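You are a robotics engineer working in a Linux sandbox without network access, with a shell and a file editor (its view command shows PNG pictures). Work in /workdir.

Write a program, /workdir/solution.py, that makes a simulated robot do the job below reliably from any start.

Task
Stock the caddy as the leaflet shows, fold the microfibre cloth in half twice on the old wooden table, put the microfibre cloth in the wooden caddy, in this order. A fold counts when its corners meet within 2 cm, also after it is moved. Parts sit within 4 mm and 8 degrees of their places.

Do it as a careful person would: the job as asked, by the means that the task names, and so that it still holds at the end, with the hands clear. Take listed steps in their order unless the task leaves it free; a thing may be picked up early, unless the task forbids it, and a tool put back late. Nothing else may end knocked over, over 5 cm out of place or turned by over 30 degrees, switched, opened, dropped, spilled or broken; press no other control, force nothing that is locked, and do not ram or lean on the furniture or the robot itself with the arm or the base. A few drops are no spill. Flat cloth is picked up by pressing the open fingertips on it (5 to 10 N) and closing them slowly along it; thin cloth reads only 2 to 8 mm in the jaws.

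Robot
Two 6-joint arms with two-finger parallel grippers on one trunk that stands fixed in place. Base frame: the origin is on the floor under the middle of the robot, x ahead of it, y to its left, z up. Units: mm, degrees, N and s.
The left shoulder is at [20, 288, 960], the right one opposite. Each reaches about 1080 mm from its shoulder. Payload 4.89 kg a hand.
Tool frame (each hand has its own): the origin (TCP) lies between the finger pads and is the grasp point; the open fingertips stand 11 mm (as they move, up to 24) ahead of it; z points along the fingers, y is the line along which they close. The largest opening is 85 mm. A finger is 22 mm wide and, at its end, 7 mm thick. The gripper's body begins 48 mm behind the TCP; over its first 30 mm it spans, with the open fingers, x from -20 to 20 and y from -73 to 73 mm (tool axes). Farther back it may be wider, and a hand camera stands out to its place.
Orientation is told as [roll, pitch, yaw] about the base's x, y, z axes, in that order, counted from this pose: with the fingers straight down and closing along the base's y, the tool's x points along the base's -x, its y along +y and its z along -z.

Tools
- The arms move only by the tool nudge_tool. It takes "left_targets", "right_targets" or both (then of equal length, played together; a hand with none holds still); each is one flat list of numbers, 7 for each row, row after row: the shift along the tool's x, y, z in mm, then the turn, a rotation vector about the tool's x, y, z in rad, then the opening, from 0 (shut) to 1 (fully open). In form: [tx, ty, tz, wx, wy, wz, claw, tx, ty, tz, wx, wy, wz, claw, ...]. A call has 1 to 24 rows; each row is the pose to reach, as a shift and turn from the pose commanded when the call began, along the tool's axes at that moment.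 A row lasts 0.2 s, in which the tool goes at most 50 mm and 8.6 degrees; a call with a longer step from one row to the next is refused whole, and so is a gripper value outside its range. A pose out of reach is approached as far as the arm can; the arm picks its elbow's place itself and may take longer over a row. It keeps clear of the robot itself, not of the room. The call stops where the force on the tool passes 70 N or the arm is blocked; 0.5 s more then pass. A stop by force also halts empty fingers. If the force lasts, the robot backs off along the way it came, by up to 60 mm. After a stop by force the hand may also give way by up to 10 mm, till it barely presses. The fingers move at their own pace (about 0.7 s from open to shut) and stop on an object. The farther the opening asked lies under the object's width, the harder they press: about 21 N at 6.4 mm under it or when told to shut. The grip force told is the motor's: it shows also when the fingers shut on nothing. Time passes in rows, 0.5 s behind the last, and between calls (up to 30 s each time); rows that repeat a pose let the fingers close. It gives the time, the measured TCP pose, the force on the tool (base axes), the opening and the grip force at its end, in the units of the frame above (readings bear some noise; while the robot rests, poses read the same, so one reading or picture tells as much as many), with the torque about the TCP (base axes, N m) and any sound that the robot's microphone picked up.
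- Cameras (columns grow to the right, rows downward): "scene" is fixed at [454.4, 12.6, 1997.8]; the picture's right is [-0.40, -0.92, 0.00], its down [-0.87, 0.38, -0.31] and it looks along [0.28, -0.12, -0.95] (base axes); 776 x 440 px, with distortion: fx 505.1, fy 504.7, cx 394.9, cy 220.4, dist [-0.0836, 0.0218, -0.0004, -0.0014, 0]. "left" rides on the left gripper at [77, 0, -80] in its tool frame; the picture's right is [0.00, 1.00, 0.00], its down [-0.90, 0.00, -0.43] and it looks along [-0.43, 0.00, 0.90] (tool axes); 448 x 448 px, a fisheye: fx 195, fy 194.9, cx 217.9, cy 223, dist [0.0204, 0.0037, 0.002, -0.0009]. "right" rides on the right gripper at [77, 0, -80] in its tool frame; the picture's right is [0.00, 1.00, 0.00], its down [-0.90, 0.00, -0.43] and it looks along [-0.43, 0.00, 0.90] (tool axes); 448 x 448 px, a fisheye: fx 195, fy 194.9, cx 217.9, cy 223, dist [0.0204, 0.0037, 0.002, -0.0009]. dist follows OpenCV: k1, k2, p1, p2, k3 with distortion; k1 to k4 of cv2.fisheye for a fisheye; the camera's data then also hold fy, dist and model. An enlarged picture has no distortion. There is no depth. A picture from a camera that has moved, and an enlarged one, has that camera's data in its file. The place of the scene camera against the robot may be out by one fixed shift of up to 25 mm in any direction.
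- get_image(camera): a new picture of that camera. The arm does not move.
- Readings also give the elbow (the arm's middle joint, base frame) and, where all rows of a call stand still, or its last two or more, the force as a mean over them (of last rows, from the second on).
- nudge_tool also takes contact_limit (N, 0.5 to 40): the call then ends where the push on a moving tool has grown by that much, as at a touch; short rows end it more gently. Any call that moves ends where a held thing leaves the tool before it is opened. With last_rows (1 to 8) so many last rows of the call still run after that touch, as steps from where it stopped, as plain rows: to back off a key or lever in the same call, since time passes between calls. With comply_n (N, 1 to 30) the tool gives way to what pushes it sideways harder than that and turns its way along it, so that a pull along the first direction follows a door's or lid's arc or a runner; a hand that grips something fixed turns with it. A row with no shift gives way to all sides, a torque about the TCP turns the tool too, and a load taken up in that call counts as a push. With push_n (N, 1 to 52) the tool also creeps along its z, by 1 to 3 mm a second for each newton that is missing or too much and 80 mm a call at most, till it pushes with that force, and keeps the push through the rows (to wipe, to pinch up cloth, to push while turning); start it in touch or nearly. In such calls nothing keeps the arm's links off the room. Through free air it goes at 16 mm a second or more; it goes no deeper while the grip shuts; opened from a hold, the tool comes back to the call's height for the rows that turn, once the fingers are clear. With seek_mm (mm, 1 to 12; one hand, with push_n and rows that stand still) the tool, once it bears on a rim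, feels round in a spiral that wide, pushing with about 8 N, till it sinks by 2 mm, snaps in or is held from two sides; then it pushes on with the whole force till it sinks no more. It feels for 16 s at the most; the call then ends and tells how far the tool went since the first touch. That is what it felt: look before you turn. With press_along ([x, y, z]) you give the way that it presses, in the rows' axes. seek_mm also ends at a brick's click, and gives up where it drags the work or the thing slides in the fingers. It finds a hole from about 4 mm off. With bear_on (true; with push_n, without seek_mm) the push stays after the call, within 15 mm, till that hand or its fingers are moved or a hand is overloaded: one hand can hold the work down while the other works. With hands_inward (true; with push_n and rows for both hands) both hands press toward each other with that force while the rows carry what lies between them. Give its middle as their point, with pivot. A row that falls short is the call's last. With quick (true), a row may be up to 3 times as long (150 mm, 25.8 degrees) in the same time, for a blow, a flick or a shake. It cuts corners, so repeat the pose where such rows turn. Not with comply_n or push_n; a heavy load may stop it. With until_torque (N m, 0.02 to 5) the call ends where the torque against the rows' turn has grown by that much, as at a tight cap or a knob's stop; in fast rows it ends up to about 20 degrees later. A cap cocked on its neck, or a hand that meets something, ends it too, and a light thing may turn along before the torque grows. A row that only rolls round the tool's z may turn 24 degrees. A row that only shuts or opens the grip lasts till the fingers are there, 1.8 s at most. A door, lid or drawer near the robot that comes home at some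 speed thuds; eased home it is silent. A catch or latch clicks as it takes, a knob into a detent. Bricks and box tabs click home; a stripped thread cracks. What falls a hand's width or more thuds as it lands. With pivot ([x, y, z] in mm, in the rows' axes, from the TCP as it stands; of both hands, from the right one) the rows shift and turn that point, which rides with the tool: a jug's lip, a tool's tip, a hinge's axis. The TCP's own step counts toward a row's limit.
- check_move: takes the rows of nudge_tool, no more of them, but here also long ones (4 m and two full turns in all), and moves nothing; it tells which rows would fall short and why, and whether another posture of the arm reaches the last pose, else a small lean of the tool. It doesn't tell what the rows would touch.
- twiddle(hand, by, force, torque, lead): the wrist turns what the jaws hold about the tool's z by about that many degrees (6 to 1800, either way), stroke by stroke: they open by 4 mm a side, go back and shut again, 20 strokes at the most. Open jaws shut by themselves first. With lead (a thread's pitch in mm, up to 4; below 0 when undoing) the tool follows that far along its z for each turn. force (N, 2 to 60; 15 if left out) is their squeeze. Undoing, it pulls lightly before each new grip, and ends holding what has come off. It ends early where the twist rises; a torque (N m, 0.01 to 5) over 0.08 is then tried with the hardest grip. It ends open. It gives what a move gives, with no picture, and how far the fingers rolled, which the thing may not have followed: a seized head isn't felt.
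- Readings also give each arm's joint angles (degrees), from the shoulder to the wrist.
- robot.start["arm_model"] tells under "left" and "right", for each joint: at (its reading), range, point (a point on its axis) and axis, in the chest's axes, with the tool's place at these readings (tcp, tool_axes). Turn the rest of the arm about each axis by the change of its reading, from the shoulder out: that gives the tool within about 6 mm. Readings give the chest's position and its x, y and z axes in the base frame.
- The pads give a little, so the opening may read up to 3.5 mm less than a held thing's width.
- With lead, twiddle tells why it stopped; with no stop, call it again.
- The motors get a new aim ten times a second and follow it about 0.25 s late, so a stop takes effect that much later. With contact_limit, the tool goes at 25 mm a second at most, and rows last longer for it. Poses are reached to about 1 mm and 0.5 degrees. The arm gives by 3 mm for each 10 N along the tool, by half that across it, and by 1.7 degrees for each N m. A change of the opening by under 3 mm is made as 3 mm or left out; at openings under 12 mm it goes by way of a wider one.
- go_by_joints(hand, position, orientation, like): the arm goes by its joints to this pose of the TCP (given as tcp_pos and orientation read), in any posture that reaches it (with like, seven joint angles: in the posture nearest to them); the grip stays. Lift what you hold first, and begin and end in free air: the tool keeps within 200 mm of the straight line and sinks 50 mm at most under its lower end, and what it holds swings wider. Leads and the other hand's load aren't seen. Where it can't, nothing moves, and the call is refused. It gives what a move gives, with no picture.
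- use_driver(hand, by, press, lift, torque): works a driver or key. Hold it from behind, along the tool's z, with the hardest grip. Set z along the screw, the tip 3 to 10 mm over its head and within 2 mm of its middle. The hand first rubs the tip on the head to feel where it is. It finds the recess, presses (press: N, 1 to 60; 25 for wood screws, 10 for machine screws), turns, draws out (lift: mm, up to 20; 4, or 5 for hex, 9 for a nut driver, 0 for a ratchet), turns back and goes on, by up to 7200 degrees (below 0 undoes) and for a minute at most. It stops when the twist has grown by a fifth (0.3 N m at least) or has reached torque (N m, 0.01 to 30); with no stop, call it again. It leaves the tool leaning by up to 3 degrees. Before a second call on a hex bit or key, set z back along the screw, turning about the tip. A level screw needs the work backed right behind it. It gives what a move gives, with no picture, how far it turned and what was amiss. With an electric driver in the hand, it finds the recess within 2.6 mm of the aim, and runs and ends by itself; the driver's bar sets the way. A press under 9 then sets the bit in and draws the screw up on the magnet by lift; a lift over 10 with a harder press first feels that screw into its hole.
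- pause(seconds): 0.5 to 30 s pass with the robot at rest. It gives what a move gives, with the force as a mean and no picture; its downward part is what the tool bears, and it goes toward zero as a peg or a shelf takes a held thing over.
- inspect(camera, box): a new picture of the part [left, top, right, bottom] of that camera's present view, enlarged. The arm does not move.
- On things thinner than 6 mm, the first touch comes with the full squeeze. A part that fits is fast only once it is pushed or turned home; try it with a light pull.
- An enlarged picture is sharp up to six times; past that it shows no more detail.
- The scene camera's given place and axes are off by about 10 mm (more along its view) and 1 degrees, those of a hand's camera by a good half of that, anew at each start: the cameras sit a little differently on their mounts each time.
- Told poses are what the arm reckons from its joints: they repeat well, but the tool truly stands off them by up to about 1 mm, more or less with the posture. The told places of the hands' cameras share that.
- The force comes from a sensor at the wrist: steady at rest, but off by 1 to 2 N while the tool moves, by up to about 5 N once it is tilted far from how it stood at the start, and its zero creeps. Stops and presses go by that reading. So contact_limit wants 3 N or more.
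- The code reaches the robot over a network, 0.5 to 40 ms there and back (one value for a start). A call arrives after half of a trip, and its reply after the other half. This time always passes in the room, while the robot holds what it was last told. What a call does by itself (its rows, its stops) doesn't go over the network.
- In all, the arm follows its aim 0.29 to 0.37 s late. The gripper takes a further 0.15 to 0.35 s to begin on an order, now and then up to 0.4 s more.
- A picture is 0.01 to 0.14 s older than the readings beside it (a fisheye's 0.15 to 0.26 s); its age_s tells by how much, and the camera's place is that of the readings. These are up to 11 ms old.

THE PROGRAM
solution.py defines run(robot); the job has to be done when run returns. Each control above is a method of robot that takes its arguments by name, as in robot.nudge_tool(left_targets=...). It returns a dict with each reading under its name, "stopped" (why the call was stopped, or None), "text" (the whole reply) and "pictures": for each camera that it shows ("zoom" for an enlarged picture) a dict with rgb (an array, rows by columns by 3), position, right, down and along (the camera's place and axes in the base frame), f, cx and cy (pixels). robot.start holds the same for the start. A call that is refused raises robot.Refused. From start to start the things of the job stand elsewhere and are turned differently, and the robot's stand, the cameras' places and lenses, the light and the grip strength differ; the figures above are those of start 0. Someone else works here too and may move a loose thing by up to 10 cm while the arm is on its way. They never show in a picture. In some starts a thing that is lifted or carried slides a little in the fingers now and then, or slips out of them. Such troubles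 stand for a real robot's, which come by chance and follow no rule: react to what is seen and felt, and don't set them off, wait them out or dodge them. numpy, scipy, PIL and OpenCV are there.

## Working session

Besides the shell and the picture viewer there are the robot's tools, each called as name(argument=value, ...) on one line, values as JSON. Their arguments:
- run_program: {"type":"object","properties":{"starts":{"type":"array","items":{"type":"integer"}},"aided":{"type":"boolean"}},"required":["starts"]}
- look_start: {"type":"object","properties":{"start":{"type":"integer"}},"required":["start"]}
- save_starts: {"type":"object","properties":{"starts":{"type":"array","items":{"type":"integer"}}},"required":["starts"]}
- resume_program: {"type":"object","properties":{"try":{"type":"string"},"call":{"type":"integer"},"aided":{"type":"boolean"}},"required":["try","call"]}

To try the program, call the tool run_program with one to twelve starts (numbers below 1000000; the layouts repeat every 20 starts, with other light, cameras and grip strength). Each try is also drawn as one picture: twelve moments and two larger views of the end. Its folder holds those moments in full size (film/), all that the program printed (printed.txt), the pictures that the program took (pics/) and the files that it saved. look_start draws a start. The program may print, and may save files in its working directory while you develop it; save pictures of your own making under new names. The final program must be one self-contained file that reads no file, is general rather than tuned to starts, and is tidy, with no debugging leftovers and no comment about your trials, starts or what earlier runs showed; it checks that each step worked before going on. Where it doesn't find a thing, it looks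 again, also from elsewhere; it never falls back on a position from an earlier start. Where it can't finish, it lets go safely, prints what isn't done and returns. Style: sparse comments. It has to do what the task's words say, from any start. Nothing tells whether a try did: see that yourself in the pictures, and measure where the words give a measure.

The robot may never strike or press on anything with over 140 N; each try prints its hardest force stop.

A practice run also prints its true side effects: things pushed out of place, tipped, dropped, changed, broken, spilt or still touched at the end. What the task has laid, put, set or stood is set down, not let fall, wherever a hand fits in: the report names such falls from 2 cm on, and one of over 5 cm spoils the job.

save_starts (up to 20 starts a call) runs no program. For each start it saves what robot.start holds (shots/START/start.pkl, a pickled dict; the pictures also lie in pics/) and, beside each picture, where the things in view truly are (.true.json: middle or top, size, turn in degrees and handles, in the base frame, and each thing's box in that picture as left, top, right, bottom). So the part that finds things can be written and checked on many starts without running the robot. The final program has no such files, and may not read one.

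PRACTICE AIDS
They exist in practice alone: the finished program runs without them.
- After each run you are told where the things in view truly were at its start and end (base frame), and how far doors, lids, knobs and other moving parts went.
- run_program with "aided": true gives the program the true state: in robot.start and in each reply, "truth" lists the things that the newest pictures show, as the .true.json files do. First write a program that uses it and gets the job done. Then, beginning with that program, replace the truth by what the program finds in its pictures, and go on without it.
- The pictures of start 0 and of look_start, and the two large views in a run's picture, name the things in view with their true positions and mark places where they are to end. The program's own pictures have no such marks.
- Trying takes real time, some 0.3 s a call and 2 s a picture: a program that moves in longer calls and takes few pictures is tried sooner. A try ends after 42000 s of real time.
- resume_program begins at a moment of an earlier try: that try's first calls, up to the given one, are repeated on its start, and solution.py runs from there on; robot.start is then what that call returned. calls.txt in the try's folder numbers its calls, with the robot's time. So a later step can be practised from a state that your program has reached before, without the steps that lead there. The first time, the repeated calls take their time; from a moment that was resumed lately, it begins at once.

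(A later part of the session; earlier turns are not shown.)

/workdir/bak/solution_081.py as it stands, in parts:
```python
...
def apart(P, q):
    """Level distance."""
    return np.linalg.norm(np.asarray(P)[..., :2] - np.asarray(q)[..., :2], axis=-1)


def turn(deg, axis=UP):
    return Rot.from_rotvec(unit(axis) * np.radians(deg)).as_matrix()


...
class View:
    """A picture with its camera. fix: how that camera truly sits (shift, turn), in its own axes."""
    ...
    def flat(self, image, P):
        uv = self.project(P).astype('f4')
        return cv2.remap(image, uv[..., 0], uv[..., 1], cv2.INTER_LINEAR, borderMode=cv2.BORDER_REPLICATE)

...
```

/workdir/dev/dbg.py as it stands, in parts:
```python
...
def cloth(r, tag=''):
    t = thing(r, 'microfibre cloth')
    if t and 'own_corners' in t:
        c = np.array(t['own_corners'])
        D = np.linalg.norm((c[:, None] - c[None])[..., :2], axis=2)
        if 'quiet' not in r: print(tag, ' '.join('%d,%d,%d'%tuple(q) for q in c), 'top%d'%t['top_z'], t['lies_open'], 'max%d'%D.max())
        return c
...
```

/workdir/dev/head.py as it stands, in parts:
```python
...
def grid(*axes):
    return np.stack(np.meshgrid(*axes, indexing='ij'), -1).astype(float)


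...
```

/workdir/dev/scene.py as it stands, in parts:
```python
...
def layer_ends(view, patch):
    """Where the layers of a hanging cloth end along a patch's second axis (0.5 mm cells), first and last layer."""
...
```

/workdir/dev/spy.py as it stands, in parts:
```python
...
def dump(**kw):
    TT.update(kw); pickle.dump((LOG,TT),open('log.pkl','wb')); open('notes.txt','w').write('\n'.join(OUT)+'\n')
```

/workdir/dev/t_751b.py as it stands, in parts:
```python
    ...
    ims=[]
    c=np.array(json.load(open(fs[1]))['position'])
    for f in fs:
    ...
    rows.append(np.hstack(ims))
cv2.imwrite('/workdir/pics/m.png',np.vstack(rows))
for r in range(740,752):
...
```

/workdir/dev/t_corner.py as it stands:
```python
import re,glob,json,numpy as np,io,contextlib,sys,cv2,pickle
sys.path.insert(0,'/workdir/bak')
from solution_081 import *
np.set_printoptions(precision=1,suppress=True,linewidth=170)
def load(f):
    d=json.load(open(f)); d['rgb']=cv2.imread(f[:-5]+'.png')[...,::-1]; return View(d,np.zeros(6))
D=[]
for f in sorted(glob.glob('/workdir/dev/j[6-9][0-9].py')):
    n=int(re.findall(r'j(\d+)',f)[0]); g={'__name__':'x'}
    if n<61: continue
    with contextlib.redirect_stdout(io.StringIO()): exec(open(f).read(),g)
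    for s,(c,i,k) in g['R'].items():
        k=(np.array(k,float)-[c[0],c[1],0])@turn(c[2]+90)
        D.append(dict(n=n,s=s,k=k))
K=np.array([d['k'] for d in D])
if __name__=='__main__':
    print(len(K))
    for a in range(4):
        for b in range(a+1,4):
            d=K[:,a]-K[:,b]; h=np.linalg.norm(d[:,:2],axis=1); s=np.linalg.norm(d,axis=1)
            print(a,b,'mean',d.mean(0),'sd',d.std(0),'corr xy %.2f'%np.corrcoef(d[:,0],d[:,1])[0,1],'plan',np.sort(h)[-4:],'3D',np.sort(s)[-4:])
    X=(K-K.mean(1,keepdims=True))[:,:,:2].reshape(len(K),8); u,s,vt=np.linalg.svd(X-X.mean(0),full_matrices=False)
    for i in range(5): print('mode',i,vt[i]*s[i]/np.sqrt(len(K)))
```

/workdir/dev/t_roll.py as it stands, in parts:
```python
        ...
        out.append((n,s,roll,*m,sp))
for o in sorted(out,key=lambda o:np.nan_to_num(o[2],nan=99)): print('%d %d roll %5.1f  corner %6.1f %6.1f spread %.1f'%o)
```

```bash
cd /workdir && cat > dev/t_corner2.py <<'E'
exec(open('/workdir/dev/t_corner.py').read().split("if __name__")[0])
out=[]
for d in D:
    fs=sorted(glob.glob(f"/workdir/runs/{d['n']:03d}_start{d['s']}/pics/*.json"))
    if len(fs)<20: continue
    Z=[f for f in fs if 'zoom' in f and abs(json.load(open(f))['position'][2]-1055)<3 and json.load(open(f))['position'][1]>-90][-3:]
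    Z=[f for f in Z if int(f.split('/')[-1][:3])>150]
    d['hang']=[];d['ends']=[]
    for f in Z[-2:]:
        v=load(f); tcp=v.eye+[0,77,-80]
        patch=tcp+grid(np.arange(-60,60,.5),np.arange(-55,20,.5),[-145])[:,:,0]
        e=layer_ends(v,patch); d['ends'].append(np.nan if e is None else e[0]-e[1]); d['hang'].append(f)
    d['roll']=np.degrees(np.arcsin(json.load(open(fs[-2]))['right'][2])); d['fs']=fs; d['nz']=len(Z)
    out.append(d)
pickle.dump(out,open('/workdir/dev/corner.pkl','wb'))
out.sort(key=lambda d:(d['k'][2]-d['k'][1])[0])
for d in out:
    k=d['k']; print(d['s'],d['nz'],'ends',np.array(d['ends']),'roll %5.1f'%d['roll'],' vs top: bottom',(k[2]-k[1])[:2],'L2',(k[3]-k[1])[:2],'L3',(k[0]-k[1])[:2])
ims=[]
for d in out[:6]+out[-6:]:
    im=np.vstack([cv2.resize(cv2.imread(f[:-5]+'.png'),(266,266),interpolation=cv2.INTER_AREA)[60:] for f in d['hang']])
    cv2.putText(im,'%d %+d r%d'%(d['s'],(d['k'][2]-d['k'][1])[0],d['roll']),(4,18),0,.6,(0,255,255),2); ims.append(im)
cv2.imwrite('/workdir/pics/m.png',np.vstack([np.hstack(ims[:6]),np.hstack(ims[6:])]))
E
python dev/t_corner2.py
```

```text
762 2 ends [4.5 6.5] roll   0.1  vs top: bottom [-8.   1.9] L2 [-10.2   9.8] L3 [-17.2   8.7]
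672 2 ends [7.5 6. ] roll   0.0  vs top: bottom [-7.  1.] L2 [-10.   4.] L3 [-13.   6.]
673 2 ends [10.  7.] roll   0.0  vs top: bottom [-6.  1.] L2 [-9.  4.] L3 [-12.   5.]
687 2 ends [3.5 4. ] roll  -5.7  vs top: bottom [-6.   2.1] L2 [-8.1 -2.9] L3 [-15.   -1.7]
742 2 ends [5.5 0.5] roll -20.0  vs top: bottom [-5.1  4.9] L2 [-10.2   8.8] L3 [-13.1   2.8]
681 2 ends [-5.5  5.5] roll  -2.1  vs top: bottom [-5. -1.] L2 [ -8. -11.] L3 [-14.  -8.]
754 2 ends [13.   4.5] roll  -1.9  vs top: bottom [-4.9  4.2] L2 [-5.7  8.2] L3 [-11.8   5.4]
692 2 ends [7.5 6. ] roll   0.2  vs top: bottom [-4.  0.] L2 [-6.  5.] L3 [-11.   4.]
753 2 ends [5.5 5. ] roll  -4.1  vs top: bottom [-4.  2.] L2 [-6.  8.] L3 [-11.   5.]
755 2 ends [1.5 3. ] roll  -7.8  vs top: bottom [-4.  3.] L2 [-7.  4.] L3 [-11.   1.]
683 2 ends [8.  1.5] roll -14.0  vs top: bottom [-3.2  4.9] L2 [-5.2  5.8] L3 [-12.1   2.6]
745 2 ends [7.  6.5] roll   0.2  vs top: bottom [-3.  0.] L2 [-6.  5.] L3 [-12.   6.]
758 2 ends [1. 3.] roll  -9.9  vs top: bottom [-3.   1.1] L2 [-5.9  3.2] L3 [-12.9   3.5]
684 2 ends [11.5  2. ] roll -10.2  vs top: bottom [-1.9  1.1] L2 [-6.5 10.4] L3 [-11.7   5.6]
675 2 ends [2.  7.5] roll   0.0  vs top: bottom [-1. -1.] L2 [-3.  3.] L3 [-10.   2.]
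741 2 ends [2. 0.] roll -18.0  vs top: bottom [-1.  2.] L2 [-4.  0.] L3 [-12.  -2.]
752 2 ends [-2.5  9. ] roll   0.2  vs top: bottom [-1. -3.] L2 [-5.  1.] L3 [-12.   3.]
757 2 ends [4.5 3.5] roll  -5.7  vs top: bottom [-1.  2.] L2 [-6.  6.] L3 [-11.   1.]
676 2 ends [ 1. -1.] roll -25.0  vs top: bottom [0.8 3.1] L2 [-4.1  0.7] L3 [-12.   -0.8]
747 2 ends [10.5 10.5] roll   0.0  vs top: bottom [ 0.9 -4. ] L2 [-4.9  4.1] L3 [-10.9   4.2]
695 2 ends [6.  3.5] roll  -4.2  vs top: bottom [1. 2.] L2 [-5. 12.] L3 [-12.   6.]
682 2 ends [6.5 8.5] roll  -0.1  vs top: bottom [ 1. -1.] L2 [-3.1  4.9] L3 [-10.    0.8]
744 0 ends [] roll  -9.9  vs top: bottom [1.1 1.9] L2 [-2.9  1.2] L3 [-14.9   2.8]
746 2 ends [6.5 4.5] roll  -3.9  vs top: bottom [ 2.  -0.1] L2 [-4.6  8.3] L3 [-10.8   3.6]
677 2 ends [0.5 2.5] roll  -8.4  vs top: bottom [2. 2.] L2 [-6.  7.] L3 [-11.   1.]
748 2 ends [2.5 1.5] roll -14.0  vs top: bottom [2. 2.] L2 [-3.  2.] L3 [-13.  -2.]
749 2 ends [1.5 2. ] roll -14.2  vs top: bottom [2. 1.] L2 [-6.  3.] L3 [-14.   1.]
763 2 ends [3.  4.5] roll  -2.2  vs top: bottom [ 2.1 -1.9] L2 [-5.3  5.7] L3 [-11.1   1.4]
756 2 ends [4.  1.5] roll -11.9  vs top: bottom [2.9 1.2] L2 [-5.5  6.6] L3 [-10.   -0.7]
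691 2 ends [6.  2.5] roll  -8.1  vs top: bottom [2.9 3.1] L2 [-1.2 11. ] L3 [-11.1   6.8]
679 2 ends [6.5 5. ] roll  -2.1  vs top: bottom [3.  0.1] L2 [-5.1  6.9] L3 [-10.    1.8]
688 2 ends [5.5 4.5] roll  -3.9  vs top: bottom [3. 0.] L2 [-6.  7.] L3 [-11.   1.]
689 2 ends [ 0.  -4.5] roll -24.9  vs top: bottom [3. 7.] L2 [-3.  3.] L3 [-11.  -3.]
693 2 ends [1.5 1. ] roll -16.2  vs top: bottom [3. 3.] L2 [-5.  7.] L3 [-10.   0.]
761 2 ends [1.5 2. ] roll -11.9  vs top: bottom [3. 0.] L2 [-3.  4.] L3 [-10.  -1.]
694 2 ends [6.  4.5] roll   0.1  vs top: bottom [3.  0.9] L2 [-2.7  9.1] L3 [-10.7   7.4]
750 2 ends [ 5.5 10. ] roll   0.2  vs top: bottom [ 3.3 -3.8] L2 [-3.5  6.8] L3 [-10.4   5.3]
680 2 ends [3.  2.5] roll -11.9  vs top: bottom [4. 0.] L2 [-3.  3.] L3 [-13.   1.]
674 2 ends [8.5 5. ] roll  -0.1  vs top: bottom [4.  0.9] L2 [-5.5 13.2] L3 [-10.8   6.4]
686 2 ends [6.5 3.5] roll  -6.2  vs top: bottom [4.  0.8] L2 [-3.2 -3.8] L3 [-12.1  -2.4]
760 2 ends [2.5 8.5] roll   0.1  vs top: bottom [ 5. -3.] L2 [-4.  9.] L3 [-10.   4.]
743 2 ends [3.5 5. ] roll   0.0  vs top: bottom [ 5.1 -1.8] L2 [-2.1  1.9] L3 [-11.   -0.4]
751 2 ends [ 1.  -5.5] roll -24.8  vs top: bottom [5.9 7.1] L2 [-0.1  5. ] L3 [-7.9 -3.1]
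685 2 ends [2. 1.] roll -13.9  vs top: bottom [6. 1.] L2 [-3. 11.] L3 [-11.   5.]
740 2 ends [5.5 5. ] roll  -0.0  vs top: bottom [7. 0.] L2 [-3. 13.] L3 [-10.   4.]
759 2 ends [1.5 9.5] roll  -0.1  vs top: bottom [10.1 -3.8] L2 [-0.2 10. ] L3 [-9.1  4.8]
```

View /workdir/pics/m.png

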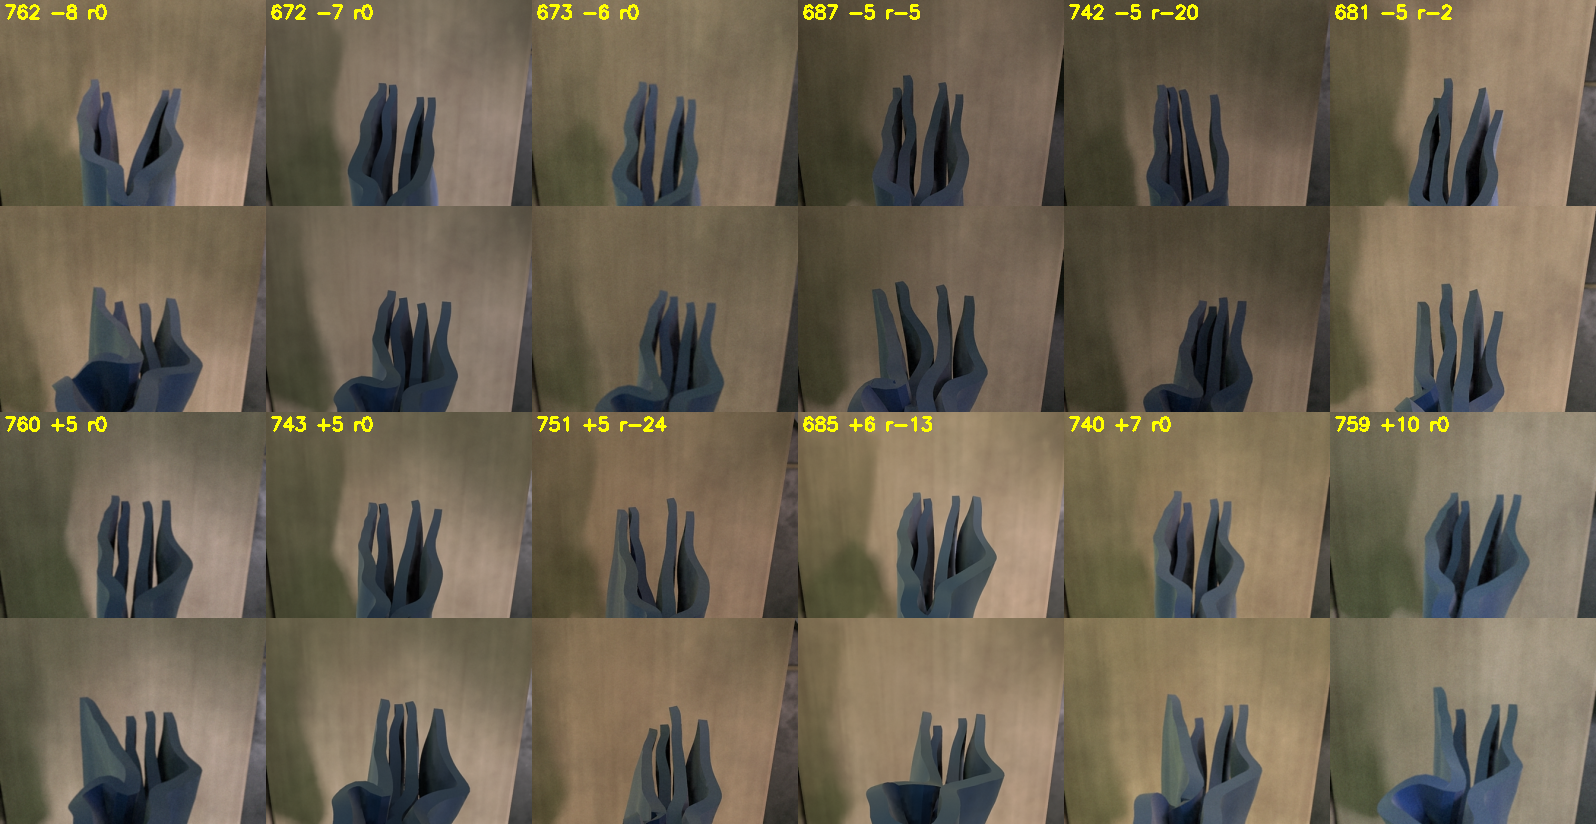

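```bash
cd /workdir && cat dev/spy.py dev/opt.py dev/e12.py; cat dev/rep2.py; ls runs/*/log.pkl | cut -c6-8 | uniq -c | tr '\n' ' '; grep -l "^cloth\| cloth " runs/*/notes.txt | cut -c6-8 | uniq -c | tr '\n' ' '; tail -32 runs/080_start729/notes.txt | cut -c1-220
```

```text
# ---- development only ----
import pickle, time, traceback
np.set_printoptions(precision=1, suppress=True, linewidth=200)
LOG=[]; TT={}; TAG=['']; OUT=[]; CLOCK=[0]; NCALL=[0]
def say(*a):
    OUT.append(f'{NCALL[0]:3d} {CLOCK[0]:5.0f} '+' '.join(f'{x:.2f}' if isinstance(x,(float,np.floating)) else str(x) for x in a))
def true_of(kind):
    return ([t for (n,top),t in TT.items() if not top and n.endswith(kind.name)]+[None])[0]
def corners():
    t=TT.get(('microfibre cloth',False))
    if not t: return ''
    c=np.array(t['own_corners']); c=c[np.argsort(c[:,2])]; D=np.linalg.norm((c[:,None]-c[None])[...,:2],axis=2)
    return ' '.join('%d,%d,%d'%tuple(q) for q in c)+' max%d'%D.max()
SPY=[]
def note(*a,thing=None,caddy=None,cloth=None,hang=False):
    a=list(a)
    if hang and SPY and 'truth' in SPY[0].start:
        for cam in ('right','left','scene'):
            t=[t for t in SPY[0].r.get_image(camera=cam)['truth'] if 'cloth' in t['name']]; NCALL[0]+=1
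            if t: c=np.array(t[0]['own_corners'])[[2,3,0,1]]; a+=['L4',c[3],'|',' '.join('%d,%d,%d'%tuple(q) for q in (c-c[3])[:3])]; break
    if cloth is not None: a+=['\n        seen',' '.join('%d,%d'%tuple(q[:2].round()) for q in cloth.corners),'\n        true',corners()]
    if thing is not None:
        t=true_of(thing.kind); a+=[thing.middle,'tilt',round(float(np.degrees(np.arccos(np.clip(thing.axis[2],-1,1)))),1)]
        if t: a+=['err',thing.middle-t['centre'],t['tilt']]
    if caddy is not None:
        t=TT.get(('wooden caddy',False)); a+=[caddy]
        if t: a+=['err',caddy[:3]-[*t['centre'][:2],t['yaw']+90]]
    if LOG: LOG[-1].setdefault('notes',[]).append(list(map(str,a[:3]))); LOG[-1]['tag']=LOG[-1]['tag'] or ' '.join(map(str,a[:2]))
    say(*a)
class Spy:
    def __init__(s, robot):
        SPY[:]=[s]; s.r=robot; s.start=robot.start; s.Refused=robot.Refused; s.last=dict(robot.start); s.note(robot.start)
    def note(s, r):
        CLOCK[0]=r.get('clock',CLOCK[0])
        for t in r.get('truth') or []:
            k=t['name'],'top' in t; old=TT.get(k); TT[k]=t
            if old and 'cloth' not in t['name'] and 'centre' in t and old['centre'][2]<812 and t['centre'][2]<812 and np.linalg.norm(np.subtract(old['centre'],t['centre']))>4: say('   TRUTH moved',t['name'],old['centre'],t['centre'],t.get('tilt'))
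        if 'clock' in r and 'right_tcp_pos' in r: s.last=r
        if r.get('stopped') and 'as much as was asked' not in r['stopped']: say('   STOP', r['stopped'][:110], r.get('right_tcp_pos'))
        for k in r:
            if 'heard' in k or 'reach' in k: say('   ', k, r[k])
    def __getattr__(s, name):
        def call(**kw):
            r=getattr(s.r,name)(**kw); NCALL[0]+=1; s.note(r)
            if name in('get_image','inspect'):
                L=s.last; o=L['right_orientation']
                LOG.append(dict(tag=TAG[0],t=L['clock'],n=NCALL[0],pic=next(iter(r['pictures'].values())),p=np.array(L['right_tcp_pos']),R=tool(o[2],o[1],o[0]),w=L['right_gripper_width'],truth=r.get('truth'),left=(L['left_tcp_pos'],L['left_orientation'])))
            return r
        return call
def dump(**kw):
    TT.update(kw); pickle.dump((LOG,TT),open('log.pkl','wb')); open('notes.txt','w').write('\n'.join(OUT)+'\n')
STOCK=True
TUNE={}
_run=run; _B=Bench
class Bench(_B):
    def __init__(s,b): super().__init__(b); BENCH.append(s)
BENCH=[]
if not STOCK: Stocker.stock=lambda s,k:None; Stocker.check=lambda s:None
def run(robot):
    t0=time.process_time()
    try: _run(Spy(robot)); print(corners())
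    except Exception: say(traceback.format_exc()); print(traceback.format_exc()[-300:])
    say('cpu',time.process_time()-t0)
    dump(fix=BENCH[0].body.fix,pose=BENCH[0].caddy.pose,tune=TUNE)
import sys,glob,re
for d in sorted(glob.glob(f'/workdir/runs/{sys.argv[1]}_start*'),key=lambda d:int(d.split('start')[1])):
    L=open(d+'/notes.txt').read().split('\n'); print('##',d.split('_')[-1]); last=None
    for i,l in enumerate(L):
        if re.search('RETRY|STOP|heard|reach|Error',l): print('  ',l[:130])
        elif re.search(' (ends|laid) ',l): print('     ',re.sub(r'L4 \[.*?\] ','',l[10:]))
        elif ' pinch ' in l and last and int(last.split('max')[1])<100: print('      pinch',re.findall(r'\((\d+\.\d)',l))
        elif '  true ' in l:
            if l!=last and int(l.split('max')[1])<100:
                c=[list(map(int,q.split(','))) for q in l.split()[1:5]]; print('      LIES',' '.join('%d,%d'%(q[0]-c[3][0],q[1]-c[3][1]) for q in c[:3]),l.split()[-1])
            last=l
      4 014       2 015       8 016       4 017       8 018       6 019       3 020       8 021      12 022      12 023       3 024       3 025      12 027       1 030       1 031       1 032       1 033       1 034       1 035       1 036      12 037      12 038       1 039       1 041       1 042       3 043       1 044       1 045       1 046       1 047       1 048       1 049       1 050       1 051       2 052       1 054       1 055       1 057       1 058       1 059       1 067       1 068       3 075       8 080       4 020       8 021      12 022      12 023      12 027      12 037      12 038      12 043       1 044       1 045       1 046       1 047      12 048      12 052 483  1109 locate brush 1 15 0.60 [695.1 -71.1 819.5] tilt 17.00 err [ 1.1  0.9 -1.5] 16
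485  1112 caddy 0.96 [ 634.6 -156.2   -0.1  780.8] err [ 1.6  0.8 -0.1]
485  1112 hole 0.12 0.64
485  1112 fallen 0.36
485  1112 locate brush 1 15 0.64 [694.4 -69.2 818.5] tilt 17.00 err [ 0.4  2.8 -2.5] 16
488  1121 grip 21.60 37.30 [2.2, -0.1, 1.2]
489  1122 travel 8 9 [[694, -71, 872], [698, -77, 872], [697, -77, 871]]
492  1129 caddy 0.87 [ 633.5 -156.8   -0.   780.8] err [ 0.5  0.2 -0. ]
493  1129 held 0.83 [-0.2  0.4 -1.8] [ 0. -0.  0.] [703.9 -80.3 854.5] tilt 0.20 err [ 2.9 -1.3 -0.5] 2
495  1134 lower 1.73 [0.5, -0.3, 0.1]
498  1137 RESULT brush -9,8,11/16 ok ->0,0,0/0 252.40
500  1138 caddy 0.97 [ 632.9 -156.5    0.   780.8] err [-0.1  0.5  0. ]
502  1142 caddy 0.72 [ 633.7 -156.2    0.1  780.8] err [0.7 0.8 0.1]
502  1142 hole 0.63 0.20
502  1142 locate screw jar 2 10 0.63 [ 753.8 -214.   786.5] tilt 0.00 err [ 0.8 -0.   0.5] 0
503  1142 RESULT screw jar - ok ->0,0,0/0 0.00
503  1142 hole 0.75 0.31
503  1142 locate grease tub 2 10 0.75 [755.6 -98.  782. ] tilt 0.00 err [ 0.6 -0.   0. ] 0
504  1142 RESULT grease tub - ok ->0,0,0/0 0.00
504  1142 hole 0.70 0.15
504  1142 locate cleaner can 2 10 0.70 [ 709.7 -156.1  812. ] tilt 0.00 err [ 0.7 -0.1  0. ] 0
505  1142 RESULT cleaner can - ok ->0,0,0/0 0.00
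505  1142 hole 0.63 0.12
505  1142 locate oil bottle 2 10 0.63 [ 702.8 -232.1  807. ] tilt 0.00 err [ 0.8 -0.1  0. ] 0
506  1142 RESULT oil bottle - ok ->0,0,0/0 0.00
506  1142 hole 0.70 0.19
506  1142 locate torch 2 10 0.70 [ 771.7 -155.   814.8] tilt 0.00 err [-0.3 -0.  -0.2] 0
507  1142 RESULT torch - ok ->0,0,0/0 0.00
507  1142 hole 0.67 0.17
507  1142 locate brush 2 10 0.67 [702.6 -80.1 809.5] tilt 0.00 err [0.6 0.9 0.5] 0
508  1142 RESULT brush - ok ->0,0,0/0 0.00
508  1142 cpu 348.17
```

```bash
cd /workdir && python dev/rep2.py 052 | head -120; cat dev/e22.py | head -40
```

```text
## start400
      ends [38.5 33.5] | 27,-1,-14 21,5,-16 12,3,-16
      laid 8.00 | 2,3,-17 -6,13,-13 -10,2,-9
      LIES 3,3 -6,13 -9,3 max14
      pinch ['13.2', '13.2']
      ends [36.5 36.5] | 22,4,-17 17,14,-20 12,6,-20
      laid -12.00 | 3,5,-17 -6,15,-13 -11,5,-10
      LIES 4,4 -5,14 -10,5 max14
## start401
    46   109    STOP stopped in row 2 (right hand): the held thing left the tool; the commanded pose is now the measured one [736.7, 
    46   109 RETRY grease tub it slipped from the fingers
   101   223    STOP stopped in row 14 (right hand): the held thing left the tool; the commanded pose is now the measured one [777.3,
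   101   223 RETRY oil bottle it slipped from the fingers
      ends [42.  30.5] | 29,-10,-10 23,-4,-9 17,1,-14
      laid 25.00 | 1,2,-18 -4,12,-13 -9,4,-9
      LIES 1,2 -3,12 -9,4 max12
   220   450    STOP stopped in row 10 (left hand): the held thing left the tool; the commanded pose is now the measured one [671.2, 
      pinch ['12.8', '12.0']
      ends [37. 46.] | 31,4,-20 23,9,-12 11,9,-19
      laid -25.00 | 4,1,-18 1,8,-13 -9,6,-10
      LIES 2,0 -1,7 -12,5 max14
## start402
      ends [40. 33.] | 44,-3,-18 38,3,-17 8,5,-16
      laid 16.00 | -1,-1,-18 -5,6,-13 -10,4,-8
      LIES -1,-1 -6,7 -10,4 max10
   193   413    STOP stopped in row 14 (right hand): the held thing left the tool; the commanded pose is now the measured one [613.7,
      pinch ['13.2', '12.9']
      ends [42.  32.5] | 31,-4,-21 21,2,-14 12,5,-18
      laid 0 | 1,-5,-18 -1,2,-12 -9,3,-8
      LIES -2,-5 -3,3 -11,4 max12
## start403
      ends [42.5 33.5] | 29,-5,-18 23,-1,-18 7,1,-16
      laid 24.00 | -3,1,-18 -8,6,-13 -11,2,-8
      LIES -3,0 -8,5 -11,1 max11
      pinch ['14.4', '14.4']
      ends [41.5 38.5] | 33,3,-21 18,9,-21 13,5,-18
      laid 0 | -4,3,-18 -7,9,-13 -9,4,-8
      LIES -4,3 -7,8 -10,4 max10
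## start404
      ends [41. 39.] | 28,2,-16 20,-4,-14 11,-3,-17
      laid -4.00 | 2,2,-18 -1,-2,-13 -10,-3,-9
      LIES 2,2 -1,-2 -10,-4 max13
      pinch ['14.4', '13.3']
      ends [41.5 43. ] | 49,6,-15 17,2,-15 11,0,-20
      laid -18.00 | 7,4,-17 1,0,-13 -9,-2,-11
      LIES 4,4 -2,0 -13,-2 max18
## start405
      ends [42.5 35.5] | 27,-4,-14 22,-2,-13 6,2,-14
      laid 16.00 | 1,0,-18 -4,6,-13 -9,2,-8
      LIES 2,1 -3,6 -8,3 max10
      pinch ['12.0', '12.8']
      ends [38.5 34.5] | 31,1,-18 22,2,-11 12,4,-17
      laid 0 | 2,1,-18 0,4,-13 -8,3,-9
      LIES 1,1 -1,4 -10,3 max11
## start406
      ends [37.5 36.5] | 27,3,-14 21,8,-14 16,2,-15
      laid -8.00 | 5,3,-17 -3,14,-13 -8,2,-9
      LIES 6,3 -2,14 -8,2 max14
      pinch ['13.2', '12.3']
      ends [35.5 32. ] | 40,-1,-10 29,12,-16 6,5,-16
      laid 0 | 7,0,-17 -4,11,-14 -10,2,-10
      LIES 7,0 -4,11 -10,3 max17
## start407
      ends [42.5 34. ] | 25,-6,-14 20,-3,-13 6,5,-15
      laid 22.00 | 1,1,-18 -3,7,-13 -9,6,-8
      LIES 1,1 -4,7 -10,5 max11
      pinch ['13.3', '14.3']
      ends [37.5 36. ] | 32,2,-16 25,5,-13 6,8,-18
      laid -6.00 | 3,3,-18 0,7,-13 -10,7,-9
      LIES 2,3 -1,7 -11,7 max13
## start408
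      ends [40.5 34.5] | 46,-3,-14 40,1,-16 11,1,-17
      laid 12.00 | 4,-3,-18 -4,4,-14 -9,0,-9
      LIES 5,-3 -4,5 -9,1 max14
      pinch ['13.3', '12.7']
      ends [37.5 32. ] | 43,-1,-14 19,7,-21 14,3,-20
      laid 0 | 3,0,-18 -6,8,-14 -11,2,-10
      LIES 4,0 -6,8 -11,2 max15
## start409
      ends [38.  34.5] | 36,1,-18 30,2,-16 11,4,-17
      laid 2.00 | 2,0,-18 -2,5,-13 -9,3,-9
      LIES 2,0 -2,5 -9,3 max11
      pinch ['15.6', '14.8']
      ends [44.  37.5] | 41,-2,-14 27,4,-13 10,5,-17
      laid 0 | 7,-1,-17 1,6,-12 -8,4,-9
      LIES 5,-2 -1,5 -10,4 max16
## start410
      ends [36.5 37. ] | 30,5,-16 20,4,-14 10,2,-16
      laid -14.00 | 3,3,-18 -1,7,-13 -9,0,-10
      LIES 3,3 -1,7 -9,1 max12
   185   401    STOP stopped in row 12 (left hand): the held thing left the tool; the commanded pose is now the measured one [615.2, 
      pinch ['14.8', '13.6']
      ends [33.  33.5] | 38,4,-15 25,6,-13 16,2,-16
      laid -14.00 | 5,4,-18 0,7,-14 -9,3,-11
      LIES 3,4 -2,7 -12,3 max15
## start414
      ends [41.  36.5] | 43,0,-18 36,2,-17 11,-1,-16
      laid 6.00 | 1,0,-18 -5,5,-13 -9,0,-9
      LIES 1,-1 -4,4 -9,-1 max10
      pinch ['13.7', '13.2']
      ends [40.  37.5] | 23,3,-17 17,6,-17 12,2,-18
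      laid -2.00 | 2,2,-17 -3,6,-13 -10,0,-8
      LIES 2,2 -4,6 -11,1 max13
PATHS={'A':lambda x:(([(x,975)],25),([(x,870),(x+50,830)],18),([(-114,822)],18),([(-56,802),(-17,798)],12)),
       'B':lambda x:(([(-200,975)],25),([(-200,908),(-150,885)],18),([(-105,845)],18),([(-56,808),(-17,798)],12)),
       'C':lambda x:(([(-150,975)],25),([(-150,925),(-135,895)],12),([(-90,842)],12),([(-50,808),(-17,798)],12))}
def run(robot):
    try:
        st=robot.start; pk=list(st.get('pictures') or {}); ck=st.get('clock')
        print(ck,pk)
        v,roll=('C',-22) if pk==['zoom'] else ('A',-22) if pk==['right'] else ('B',-22) if not pk else ('A',0)
        print('variant',v,roll)
        f,body,_,_=setup(robot); f.grips=OFF_CORNER; body.claw={h:0 for h in HANDS}
        trace(body,'hang',False); caddy=f.bench.caddy
        x=min((f.bench.edge-24-caddy.top[0])/caddy.frame[0,0],-205)
        for leg,step in PATHS[v](x):
            f.carry([(*caddy.point(s,0,z),caddy.pose[2]+1.5) for s,z in leg],step,roll); trace(body,'at %d'%leg[-1][0],False)
        body.still({h:[max(claw,body.claw[h]) for claw in (0.1,0.2,0.3,0.4,0.4,0.4)] for h in HANDS})
        body.go({h:leaned(h,at(body.pos(h),920),body.rot(h)) for h in HANDS},step=25); trace(body,'end',False)
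    except Exception: print(traceback.format_exc()[-600:])
    dump()
```

```bash
cd /workdir && for r in 021 022 023 027 037 038 043 048 052; do d=$(ls -d runs/${r}_* | head -1); echo $r; grep -A8 "^def ridge" $d/solution.py | grep -E "p, yaw|p =" | cut -c1-140; done; grep -A2 -E " cloth | pinch " runs/052_start406/notes.txt | cut -c1-200 | head -40
```

```text
021
        p, yaw = cloth.middle + cloth.frame @ [0, -TUNE['d1'], 0], cloth.yaw + TUNE['r1']
        p, yaw = (near_right + far_right) / 2 + turn(yaw) @ [-TUNE['d2'], 76, 0], yaw + TUNE['r2']
022
        p, yaw = cloth.middle + cloth.frame @ [0, -TUNE['d1'], 0], cloth.yaw + TUNE['r1']
        p, yaw = (near_right + far_right) / 2 + turn(yaw) @ [-TUNE['d2'], 76, 0], yaw + TUNE['r2']
023
        p, yaw = cloth.middle + cloth.frame @ [0, -4.5, 0], cloth.yaw + 0.5
        p = (near_right + far_right) / 2 + turn(yaw) @ [-6, 76, 0]
027
        p, yaw = cloth.middle + cloth.frame @ [0, -4.5, 0], cloth.yaw + 0.5
        p = cloth.middle + turn(yaw) @ [-10, -3, 0]
037
        p, yaw = cloth.middle + cloth.frame @ [0, -4.5, 0], cloth.yaw + 0.35
        p, yaw = cloth.middle + cloth.frame @ [-10, -3, 0], cloth.yaw - 0.1
038
        p, yaw = cloth.middle + cloth.frame @ [0, -4.5, 0], cloth.yaw + 0.35
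        p, yaw = cloth.middle + cloth.frame @ [-10, -3, 0], cloth.yaw - 0.1
043
        p, yaw = cloth.middle + cloth.frame @ [0, -4.5, 0], cloth.yaw + 0.35
        p, yaw = cloth.middle + cloth.frame @ [-10, -3, 0], cloth.yaw - 0.1
048
        p, yaw = cloth.middle + cloth.frame @ [0, -4.5, 0], cloth.yaw + 0.35
        p, yaw = cloth.middle + cloth.frame @ [-10, -3, 0], cloth.yaw - 0.1
052
        p, yaw = cloth.middle + cloth.frame @ [0, -4.5, 0], cloth.yaw + 0.35
        p, yaw = cloth.middle + cloth.frame @ [-10, -3, 0], cloth.yaw - 0.1
143   298 cloth 1.00 [718.3 120.5 758. ] -6.40 [316.3 316.6 316.7 316.7] 1.00 
        seen 575,296 547,-19 862,-55 889,261 
        true 543,-24,753 892,263,753 570,298,754 863,-59,754 max461
--
149   317 pinch (4.5, 43.7, 776.7) (4.5, 43.0, 777.8)
160   337 caddy 0.69 [ 723.  -183.2    2.4  779.8] err [ 1.   0.8 -0.6]
160   337 cloth 1.00 [709.1 191.  758. ] -0.11 [156.7 324.1 155.9 324. ] 1.03 
        seen 551,270 543,113 867,113 875,269 
        true 538,110,753 859,114,753 546,110,759 866,110,760 max328
--
166   356 pinch (8.1, 41.8, 780.6) (8.7, 25.4, 780.1)
171   361 ends [37.5 36.5] L4 [574.  98. 822.] | 27,3,-14 21,8,-14 16,2,-15
177   370 laid -8.00 L4 [539.  94. 770.] | 5,3,-17 -3,14,-13 -8,2,-9
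--
183   383 cloth 1.00 [607.1 176.5 758. ] -2.89 [158.1 164.5 163.4 147.1] 1.06 
        seen 537,259 522,102 686,91 684,254 
        true 533,101,753 525,112,757 519,100,761 527,98,770 max14
--
189   402 pinch (13.2, 35.1, 781.5) (12.3, 32.1, 782.1)
194   406 ends [35.5 32. ] L4 [566.  97. 848.] | 40,-1,-10 29,12,-16 6,5,-16
196   410 caddy 0.81 [ 723.2 -183.1    2.6  779.8] err [ 1.2  0.9 -0.4]
--
211   431 cloth 1.00 [ 663. -182.  758.] 1.76 [162.1 168.3 171.9 156.8] 1.04 
        seen 579,-103 584,-265 753,-265 736,-94 
        true 602,-268,759 591,-257,762 585,-265,766 595,-268,776 max17
```

```bash
cd /workdir && cat > dev/t_corner3.py <<'E'
import re,glob,numpy as np,sys
sys.path.insert(0,'/workdir/bak')
from solution_081 import turn,heading,unit
np.set_printoptions(precision=2,suppress=True,linewidth=170)
rows=[]
for d in sorted(sum((glob.glob(f'/workdir/runs/{r}_start*') for r in ('037','038','043','048','052')),[])):
    L=open(d+'/notes.txt').read().split('\n'); strip=None; roll=0; ends=np.nan; pin=None
    for i,l in enumerate(L):
        if ' cloth ' in l and i+2<len(L) and 'seen' in L[i+1]:
            seen=np.array([[*map(float,q.split(',')),0] for q in L[i+1].split()[1:]]); true=np.array([list(map(float,q.split(','))) for q in L[i+2].split()[1:5]])
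            mx=int(L[i+2].split('max')[1]); v=list(map(float,re.findall(r'-?\d+\.\d*',l)))
            if 300<mx<360: strip=seen,true,np.array(v[1:4]),v[4]
            elif mx<60 and strip:
                s,t,mid,yaw=strip; R=turn(yaw-0.1); p=mid+turn(yaw)@[-10,-3,0]
                q=(t-p)@R; bot=q[:2][np.argsort(q[:2,0])]; top=q[2:][np.argsort(q[2:,0])]; sq=(s-p)@R
                res=(true[0]-true[3])@turn(v[4])
                rows.append([int(d.split('start')[1]),top[:,0].mean(),bot[:,0].mean(),sq[1:3,0].mean(),top[1,1]-top[0,1],top[:,1].mean(),roll,yaw,p[0],p[1],*pin,res[0],res[1]]); break
        elif ' laid ' in l: roll=float(l.split('laid')[1].split()[0])
        elif ' pinch ' in l: pin=list(map(float,re.findall(r'-?\d+\.\d+',l)))[:6]
A=np.array(rows); print(len(A)); names='start topmid botmid seenmid topdy topy roll yaw px py wl fl zl wr fr zr X Y'.split()
for n,c in zip(names,A.T): print('%8s mean %7.2f sd %6.2f  corr X %.2f Y %.2f'%(n,c.mean(),c.std(),np.corrcoef(c,A[:,-2])[0,1],np.corrcoef(c,A[:,-1])[0,1]))
for y in (-2,-1):
  for cols in ([1],[1,6],[1,2,6],[1,4,6],[1,2,4,6],[1,4,5,6],[3,6],[1,4,6,7,8,9],[1,4,6,10,13],[1,4,6,12,15]):
    X=np.c_[A[:,cols]-A[:,cols].mean(0),np.ones(len(A))]; w=np.linalg.lstsq(X,A[:,y],rcond=None)[0]
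    print(names[y],[names[c] for c in cols],w,'resid %.2f'%np.sqrt(((X@w-A[:,y])**2).sum()/(len(A)-len(w))))
E
python dev/t_corner3.py
```

```text
60
   start mean  348.77 sd  58.04  corr X -0.04 Y -0.00
  topmid mean    8.05 sd   1.51  corr X -0.65 Y 0.37
  botmid mean    0.18 sd   1.70  corr X 0.03 Y -0.30
 seenmid mean    5.94 sd   0.57  corr X -0.01 Y 0.02
   topdy mean    1.13 sd   2.23  corr X -0.41 Y 0.46
    topy mean  -75.49 sd   2.15  corr X -0.08 Y 0.02
    roll mean    1.45 sd  11.77  corr X -0.30 Y -0.08
     yaw mean   -0.44 sd   0.51  corr X 0.19 Y -0.18
      px mean  681.76 sd  39.24  corr X 0.29 Y -0.22
      py mean  190.88 sd  10.77  corr X 0.06 Y -0.02
      wl mean    9.36 sd   0.91  corr X -0.10 Y 0.10
      fl mean   29.79 sd   7.57  corr X 0.22 Y -0.27
      zl mean  780.60 sd   0.45  corr X -0.04 Y 0.03
      wr mean    8.80 sd   0.58  corr X -0.11 Y 0.36
      fr mean   30.34 sd   6.69  corr X 0.14 Y -0.34
      zr mean  780.42 sd   0.68  corr X -0.47 Y 0.41
       X mean    1.83 sd   3.53  corr X 1.00 Y -0.69
       Y mean    0.76 sd   3.52  corr X -0.69 Y 1.00
X ['topmid'] [-1.51  1.83] resid 2.74
X ['topmid', 'roll'] [-1.69 -0.13  1.83] resid 2.30
X ['topmid', 'botmid', 'roll'] [-1.76  0.43 -0.15  1.83] resid 2.20
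X ['topmid', 'topdy', 'roll'] [-1.54 -0.17 -0.13  1.83] resid 2.30
X ['topmid', 'botmid', 'topdy', 'roll'] [-1.85  0.48  0.09 -0.14  1.83] resid 2.22
X ['topmid', 'topdy', 'topy', 'roll'] [-1.39 -0.38 -0.33 -0.14  1.83] resid 2.23
X ['seenmid', 'roll'] [-0.26 -0.09  1.83] resid 3.45
X ['topmid', 'topdy', 'roll', 'yaw', 'px', 'py'] [-1.38 -0.54 -0.15 -1.87  0.01 -0.01  1.83] resid 2.24
X ['topmid', 'topdy', 'roll', 'wl', 'wr'] [-1.72 -0.12 -0.15  0.37 -2.03  1.83] resid 2.08
X ['topmid', 'topdy', 'roll', 'zl', 'zr'] [-1.3  -0.16 -0.16  0.13 -2.05  1.83] resid 1.89
Y ['topmid'] [0.87 0.76] resid 3.32
Y ['topmid', 'roll'] [ 0.86 -0.    0.76] resid 3.35
Y ['topmid', 'botmid', 'roll'] [ 0.97 -0.73  0.03  0.76] resid 3.15
Y ['topmid', 'topdy', 'roll'] [0.31 0.61 0.02 0.76] resid 3.22
Y ['topmid', 'botmid', 'topdy', 'roll'] [ 0.66 -0.56  0.31  0.03  0.76] resid 3.15
Y ['topmid', 'topdy', 'topy', 'roll'] [0.12 0.86 0.41 0.02 0.76] resid 3.15
Y ['seenmid', 'roll'] [ 0.07 -0.02  0.76] resid 3.60
Y ['topmid', 'topdy', 'roll', 'yaw', 'px', 'py'] [ 0.12  1.03  0.02  2.11 -0.01  0.03  0.76] resid 3.16
Y ['topmid', 'topdy', 'roll', 'wl', 'wr'] [ 0.57  0.53  0.04 -0.59  2.9   0.76] resid 2.89
Y ['topmid', 'topdy', 'roll', 'zl', 'zr'] [ 0.1   0.65  0.03 -0.68  1.65  0.76] resid 3.05
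```

```bash
cd /workdir && cat > dev/t_corner4.py <<'E'
import re,glob,numpy as np,sys
sys.path.insert(0,'/workdir/bak')
from solution_081 import turn,heading,unit
np.set_printoptions(precision=2,suppress=True,linewidth=170)
S=[];O=[]
for d in sorted(sum((glob.glob(f'/workdir/runs/{r}_start*') for r in ('037','038','043','048','052')),[])):
    L=open(d+'/notes.txt').read().split('\n'); op=None
    for i,l in enumerate(L):
        if ' cloth ' in l and i+2<len(L) and 'seen' in L[i+1]:
            seen=np.array([[*map(float,q.split(',')),0] for q in L[i+1].split()[1:]]); true=np.array([list(map(float,q.split(','))) for q in L[i+2].split()[1:5]])
            mx=int(L[i+2].split('max')[1]); v=list(map(float,re.findall(r'-?\d+\.\d*',l))); mid,yaw=np.array(v[1:4]),v[4]
            if mx>400:
                t=true[[np.linalg.norm((true-c)[:,:2],axis=1).argmin() for c in seen]]
                R=turn(yaw+.35); p=mid+turn(yaw)@[0,-4.5,0]; op=((t-p)@R)[:,:2],((seen-p)@R)[:,:2],yaw,mid
            elif 300<mx<360 and op:
                R=turn(yaw); q=((true-mid)@R)[:,:2]; bot=q[:2][np.argsort(q[:2,0])]; top=q[2:][np.argsort(q[2:,0])]; sq=((seen-mid)@R)[:,:2]
                S.append([*(sq[1]-bot[0]),*(sq[2]-top[1]),*(top-bot).ravel(),top[1,0]-top[0,0],top[:,0].mean()])
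                t,s,y,m=op; O.append([(t[0,1]+t[1,1])/2,(t[2,1]+t[3,1])/2,y,m[0],m[1],mid[0]-m[0],mid[1]-m[1],*(top-bot)[:,1],*(top-bot)[:,0],*(s-t).ravel()]); break
S=np.array(S);O=np.array(O)
for n,c in zip('nr-botx nr-boty fr-topx fr-topy shearNx shearNy shearFx shearFy toplen topmid'.split(),S.T): print('%8s %7.2f sd %.2f'%(n,c.mean(),c.std()))
print(np.corrcoef(S[:,0],S[:,2])[0,1])
names='nearmid farmid yaw x y dx dy dNy dFy dNx dFx'.split()
for n,c in zip(names,O.T): print('%8s %7.2f sd %.2f'%(n,c.mean(),c.std()),np.array([np.corrcoef(c,O[:,k])[0,1] for k in (7,8,9,10)]))
print('open seen-true',O[:,11:].mean(0),O[:,11:].std(0))
for y in (7,8,9):
  for cols in ([0,1],[0,1,2],[0,1,2,5,6]):
    X=np.c_[O[:,cols]-O[:,cols].mean(0),np.ones(len(O))]; w=np.linalg.lstsq(X,O[:,y],rcond=None)[0]
    print(names[y],[names[c] for c in cols],w,'resid %.2f'%np.sqrt(((X@w-O[:,y])**2).sum()/(len(O)-len(w))))
E
python dev/t_corner4.py
```

```text
 nr-botx    3.88 sd 1.23
 nr-boty    2.38 sd 1.14
 fr-topx    0.00 sd 1.44
 fr-topy    1.50 sd 1.27
 shearNx    8.10 sd 2.08
 shearNy    1.85 sd 2.52
 shearFx    7.64 sd 2.33
 shearFy    1.83 sd 4.40
  toplen  319.94 sd 0.70
  topmid   -2.08 sd 1.51
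0.40889008676809213
 nearmid    5.70 sd 1.14 [ 0.67  0.54 -0.01 -0.01]
  farmid    4.55 sd 1.12 [0.4  0.82 0.48 0.46]
     yaw    1.19 sd 7.62 [-0.16 -0.19 -0.03 -0.04]
       x  704.00 sd 40.72 [ 0.07 -0.17 -0.27 -0.2 ]
       y  180.28 sd 58.39 [ 0.13  0.05 -0.04 -0.06]
      dx  -12.22 sd 18.40 [-0.02  0.24  0.2   0.23]
      dy   13.53 sd 51.65 [-0.14 -0.09  0.    0.02]
     dNy    1.85 sd 2.52 [ 1.    0.23 -0.37 -0.31]
     dFy    1.83 sd 4.40 [0.23 1.   0.73 0.72]
     dNx    8.10 sd 2.08 [-0.37  0.73  1.    0.95]
     dFx    7.64 sd 2.33 [-0.31  0.72  0.95  1.  ]
open seen-true [ 3.22 -3.26  3.    2.99 -3.6   2.94 -3.71 -4.96] [1.21 1.23 1.24 1.31 1.44 1.2  1.54 1.44]
dNy ['nearmid', 'farmid'] [ 1.74 -0.36  1.85] resid 1.90
dNy ['nearmid', 'farmid', 'yaw'] [ 1.85 -0.53 -0.07  1.85] resid 1.85
dNy ['nearmid', 'farmid', 'yaw', 'dx', 'dy'] [ 1.92 -0.65 -0.06  0.   -0.01  1.85] resid 1.86
dFy ['nearmid', 'farmid'] [-0.33  3.43  1.83] resid 2.60
dFy ['nearmid', 'farmid', 'yaw'] [-0.31  3.41 -0.01  1.83] resid 2.62
dFy ['nearmid', 'farmid', 'yaw', 'dx', 'dy'] [-0.23  3.43  0.02  0.04  0.01  1.83] resid 2.54
dNx ['nearmid', 'farmid'] [-1.31  1.85  8.1 ] resid 1.53
dNx ['nearmid', 'farmid', 'yaw'] [-1.39  1.96  0.04  8.1 ] resid 1.51
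dNx ['nearmid', 'farmid', 'yaw', 'dx', 'dy'] [-1.43  2.08  0.05  0.01  0.01  8.1 ] resid 1.47
```

```bash
cd /workdir; cat > dev/mk_cloth.py <<'E'
import pickle,glob,numpy as np
out=[]
for f in sorted(sum((glob.glob(f'/workdir/runs/{r}_start*/log.pkl') for r in ('022','023','027','037','038','043','048','052')),[])):
    try: LOG,TT=pickle.load(open(f,'rb'))
    except Exception as e: print(f,e); continue
    for e in LOG:
        if any(n[0]=='cloth' for n in e.get('notes',[])) and e['truth']:
            t=[t for t in e['truth'] if 'cloth' in t['name']]; c=[t for t in e['truth'] if t['name']=='wooden caddy' and 'centre' in t]
            if t: out.append(dict(run=f.split('/')[-2],pic=e['pic'],hand=(e['p'],e['R'],e['w']),fix=TT['fix'],true=np.array(t[0]['own_corners'],float),caddy=c))
pickle.dump(out,open('/workdir/dev/cloth.pkl','wb')); print(len(out))
E
python dev/mk_cloth.py; cat > dev/t_c5.py <<'E'
import pickle,sys,numpy as np,cv2
sys.path.insert(0,'/workdir/bak')
from solution_081 import *
np.set_printoptions(precision=2,suppress=True,linewidth=170)
C=pickle.load(open('/workdir/dev/cloth.pkl','rb'))
ims=[]
for want in (460,325):
  n=0
  for c in C[::-1]:
    t=c['true']; mx=cdist(t,t).max()
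    v=View(c['pic'],c['fix'],c['hand'])
    if abs(mx-want)>30 or apart(v.eye,t.mean(0))>(60 if want==460 else 130): continue
    n+=1
    if n%3 or n>18: continue
    for k in ((0,1,2,3) if want==460 else (1,2)):
        G=grid(t[k,0]+np.arange(25,-25,-.25),t[k,1]+np.arange(25,-25,-.25),[t[k,2]+3])[:,:,0]
        im=np.ascontiguousarray(v.flat(v.rgb,G)[...,::-1]); cv2.drawMarker(im,(100,100),(0,255,255),0,9); ims.append(im)
while len(ims)%8: ims.append(ims[0]*0)
cv2.imwrite('/workdir/pics/m.png',np.vstack([np.hstack(ims[i:i+8]) for i in range(0,len(ims),8)]))
E
python dev/t_c5.py
```

```text
437
```

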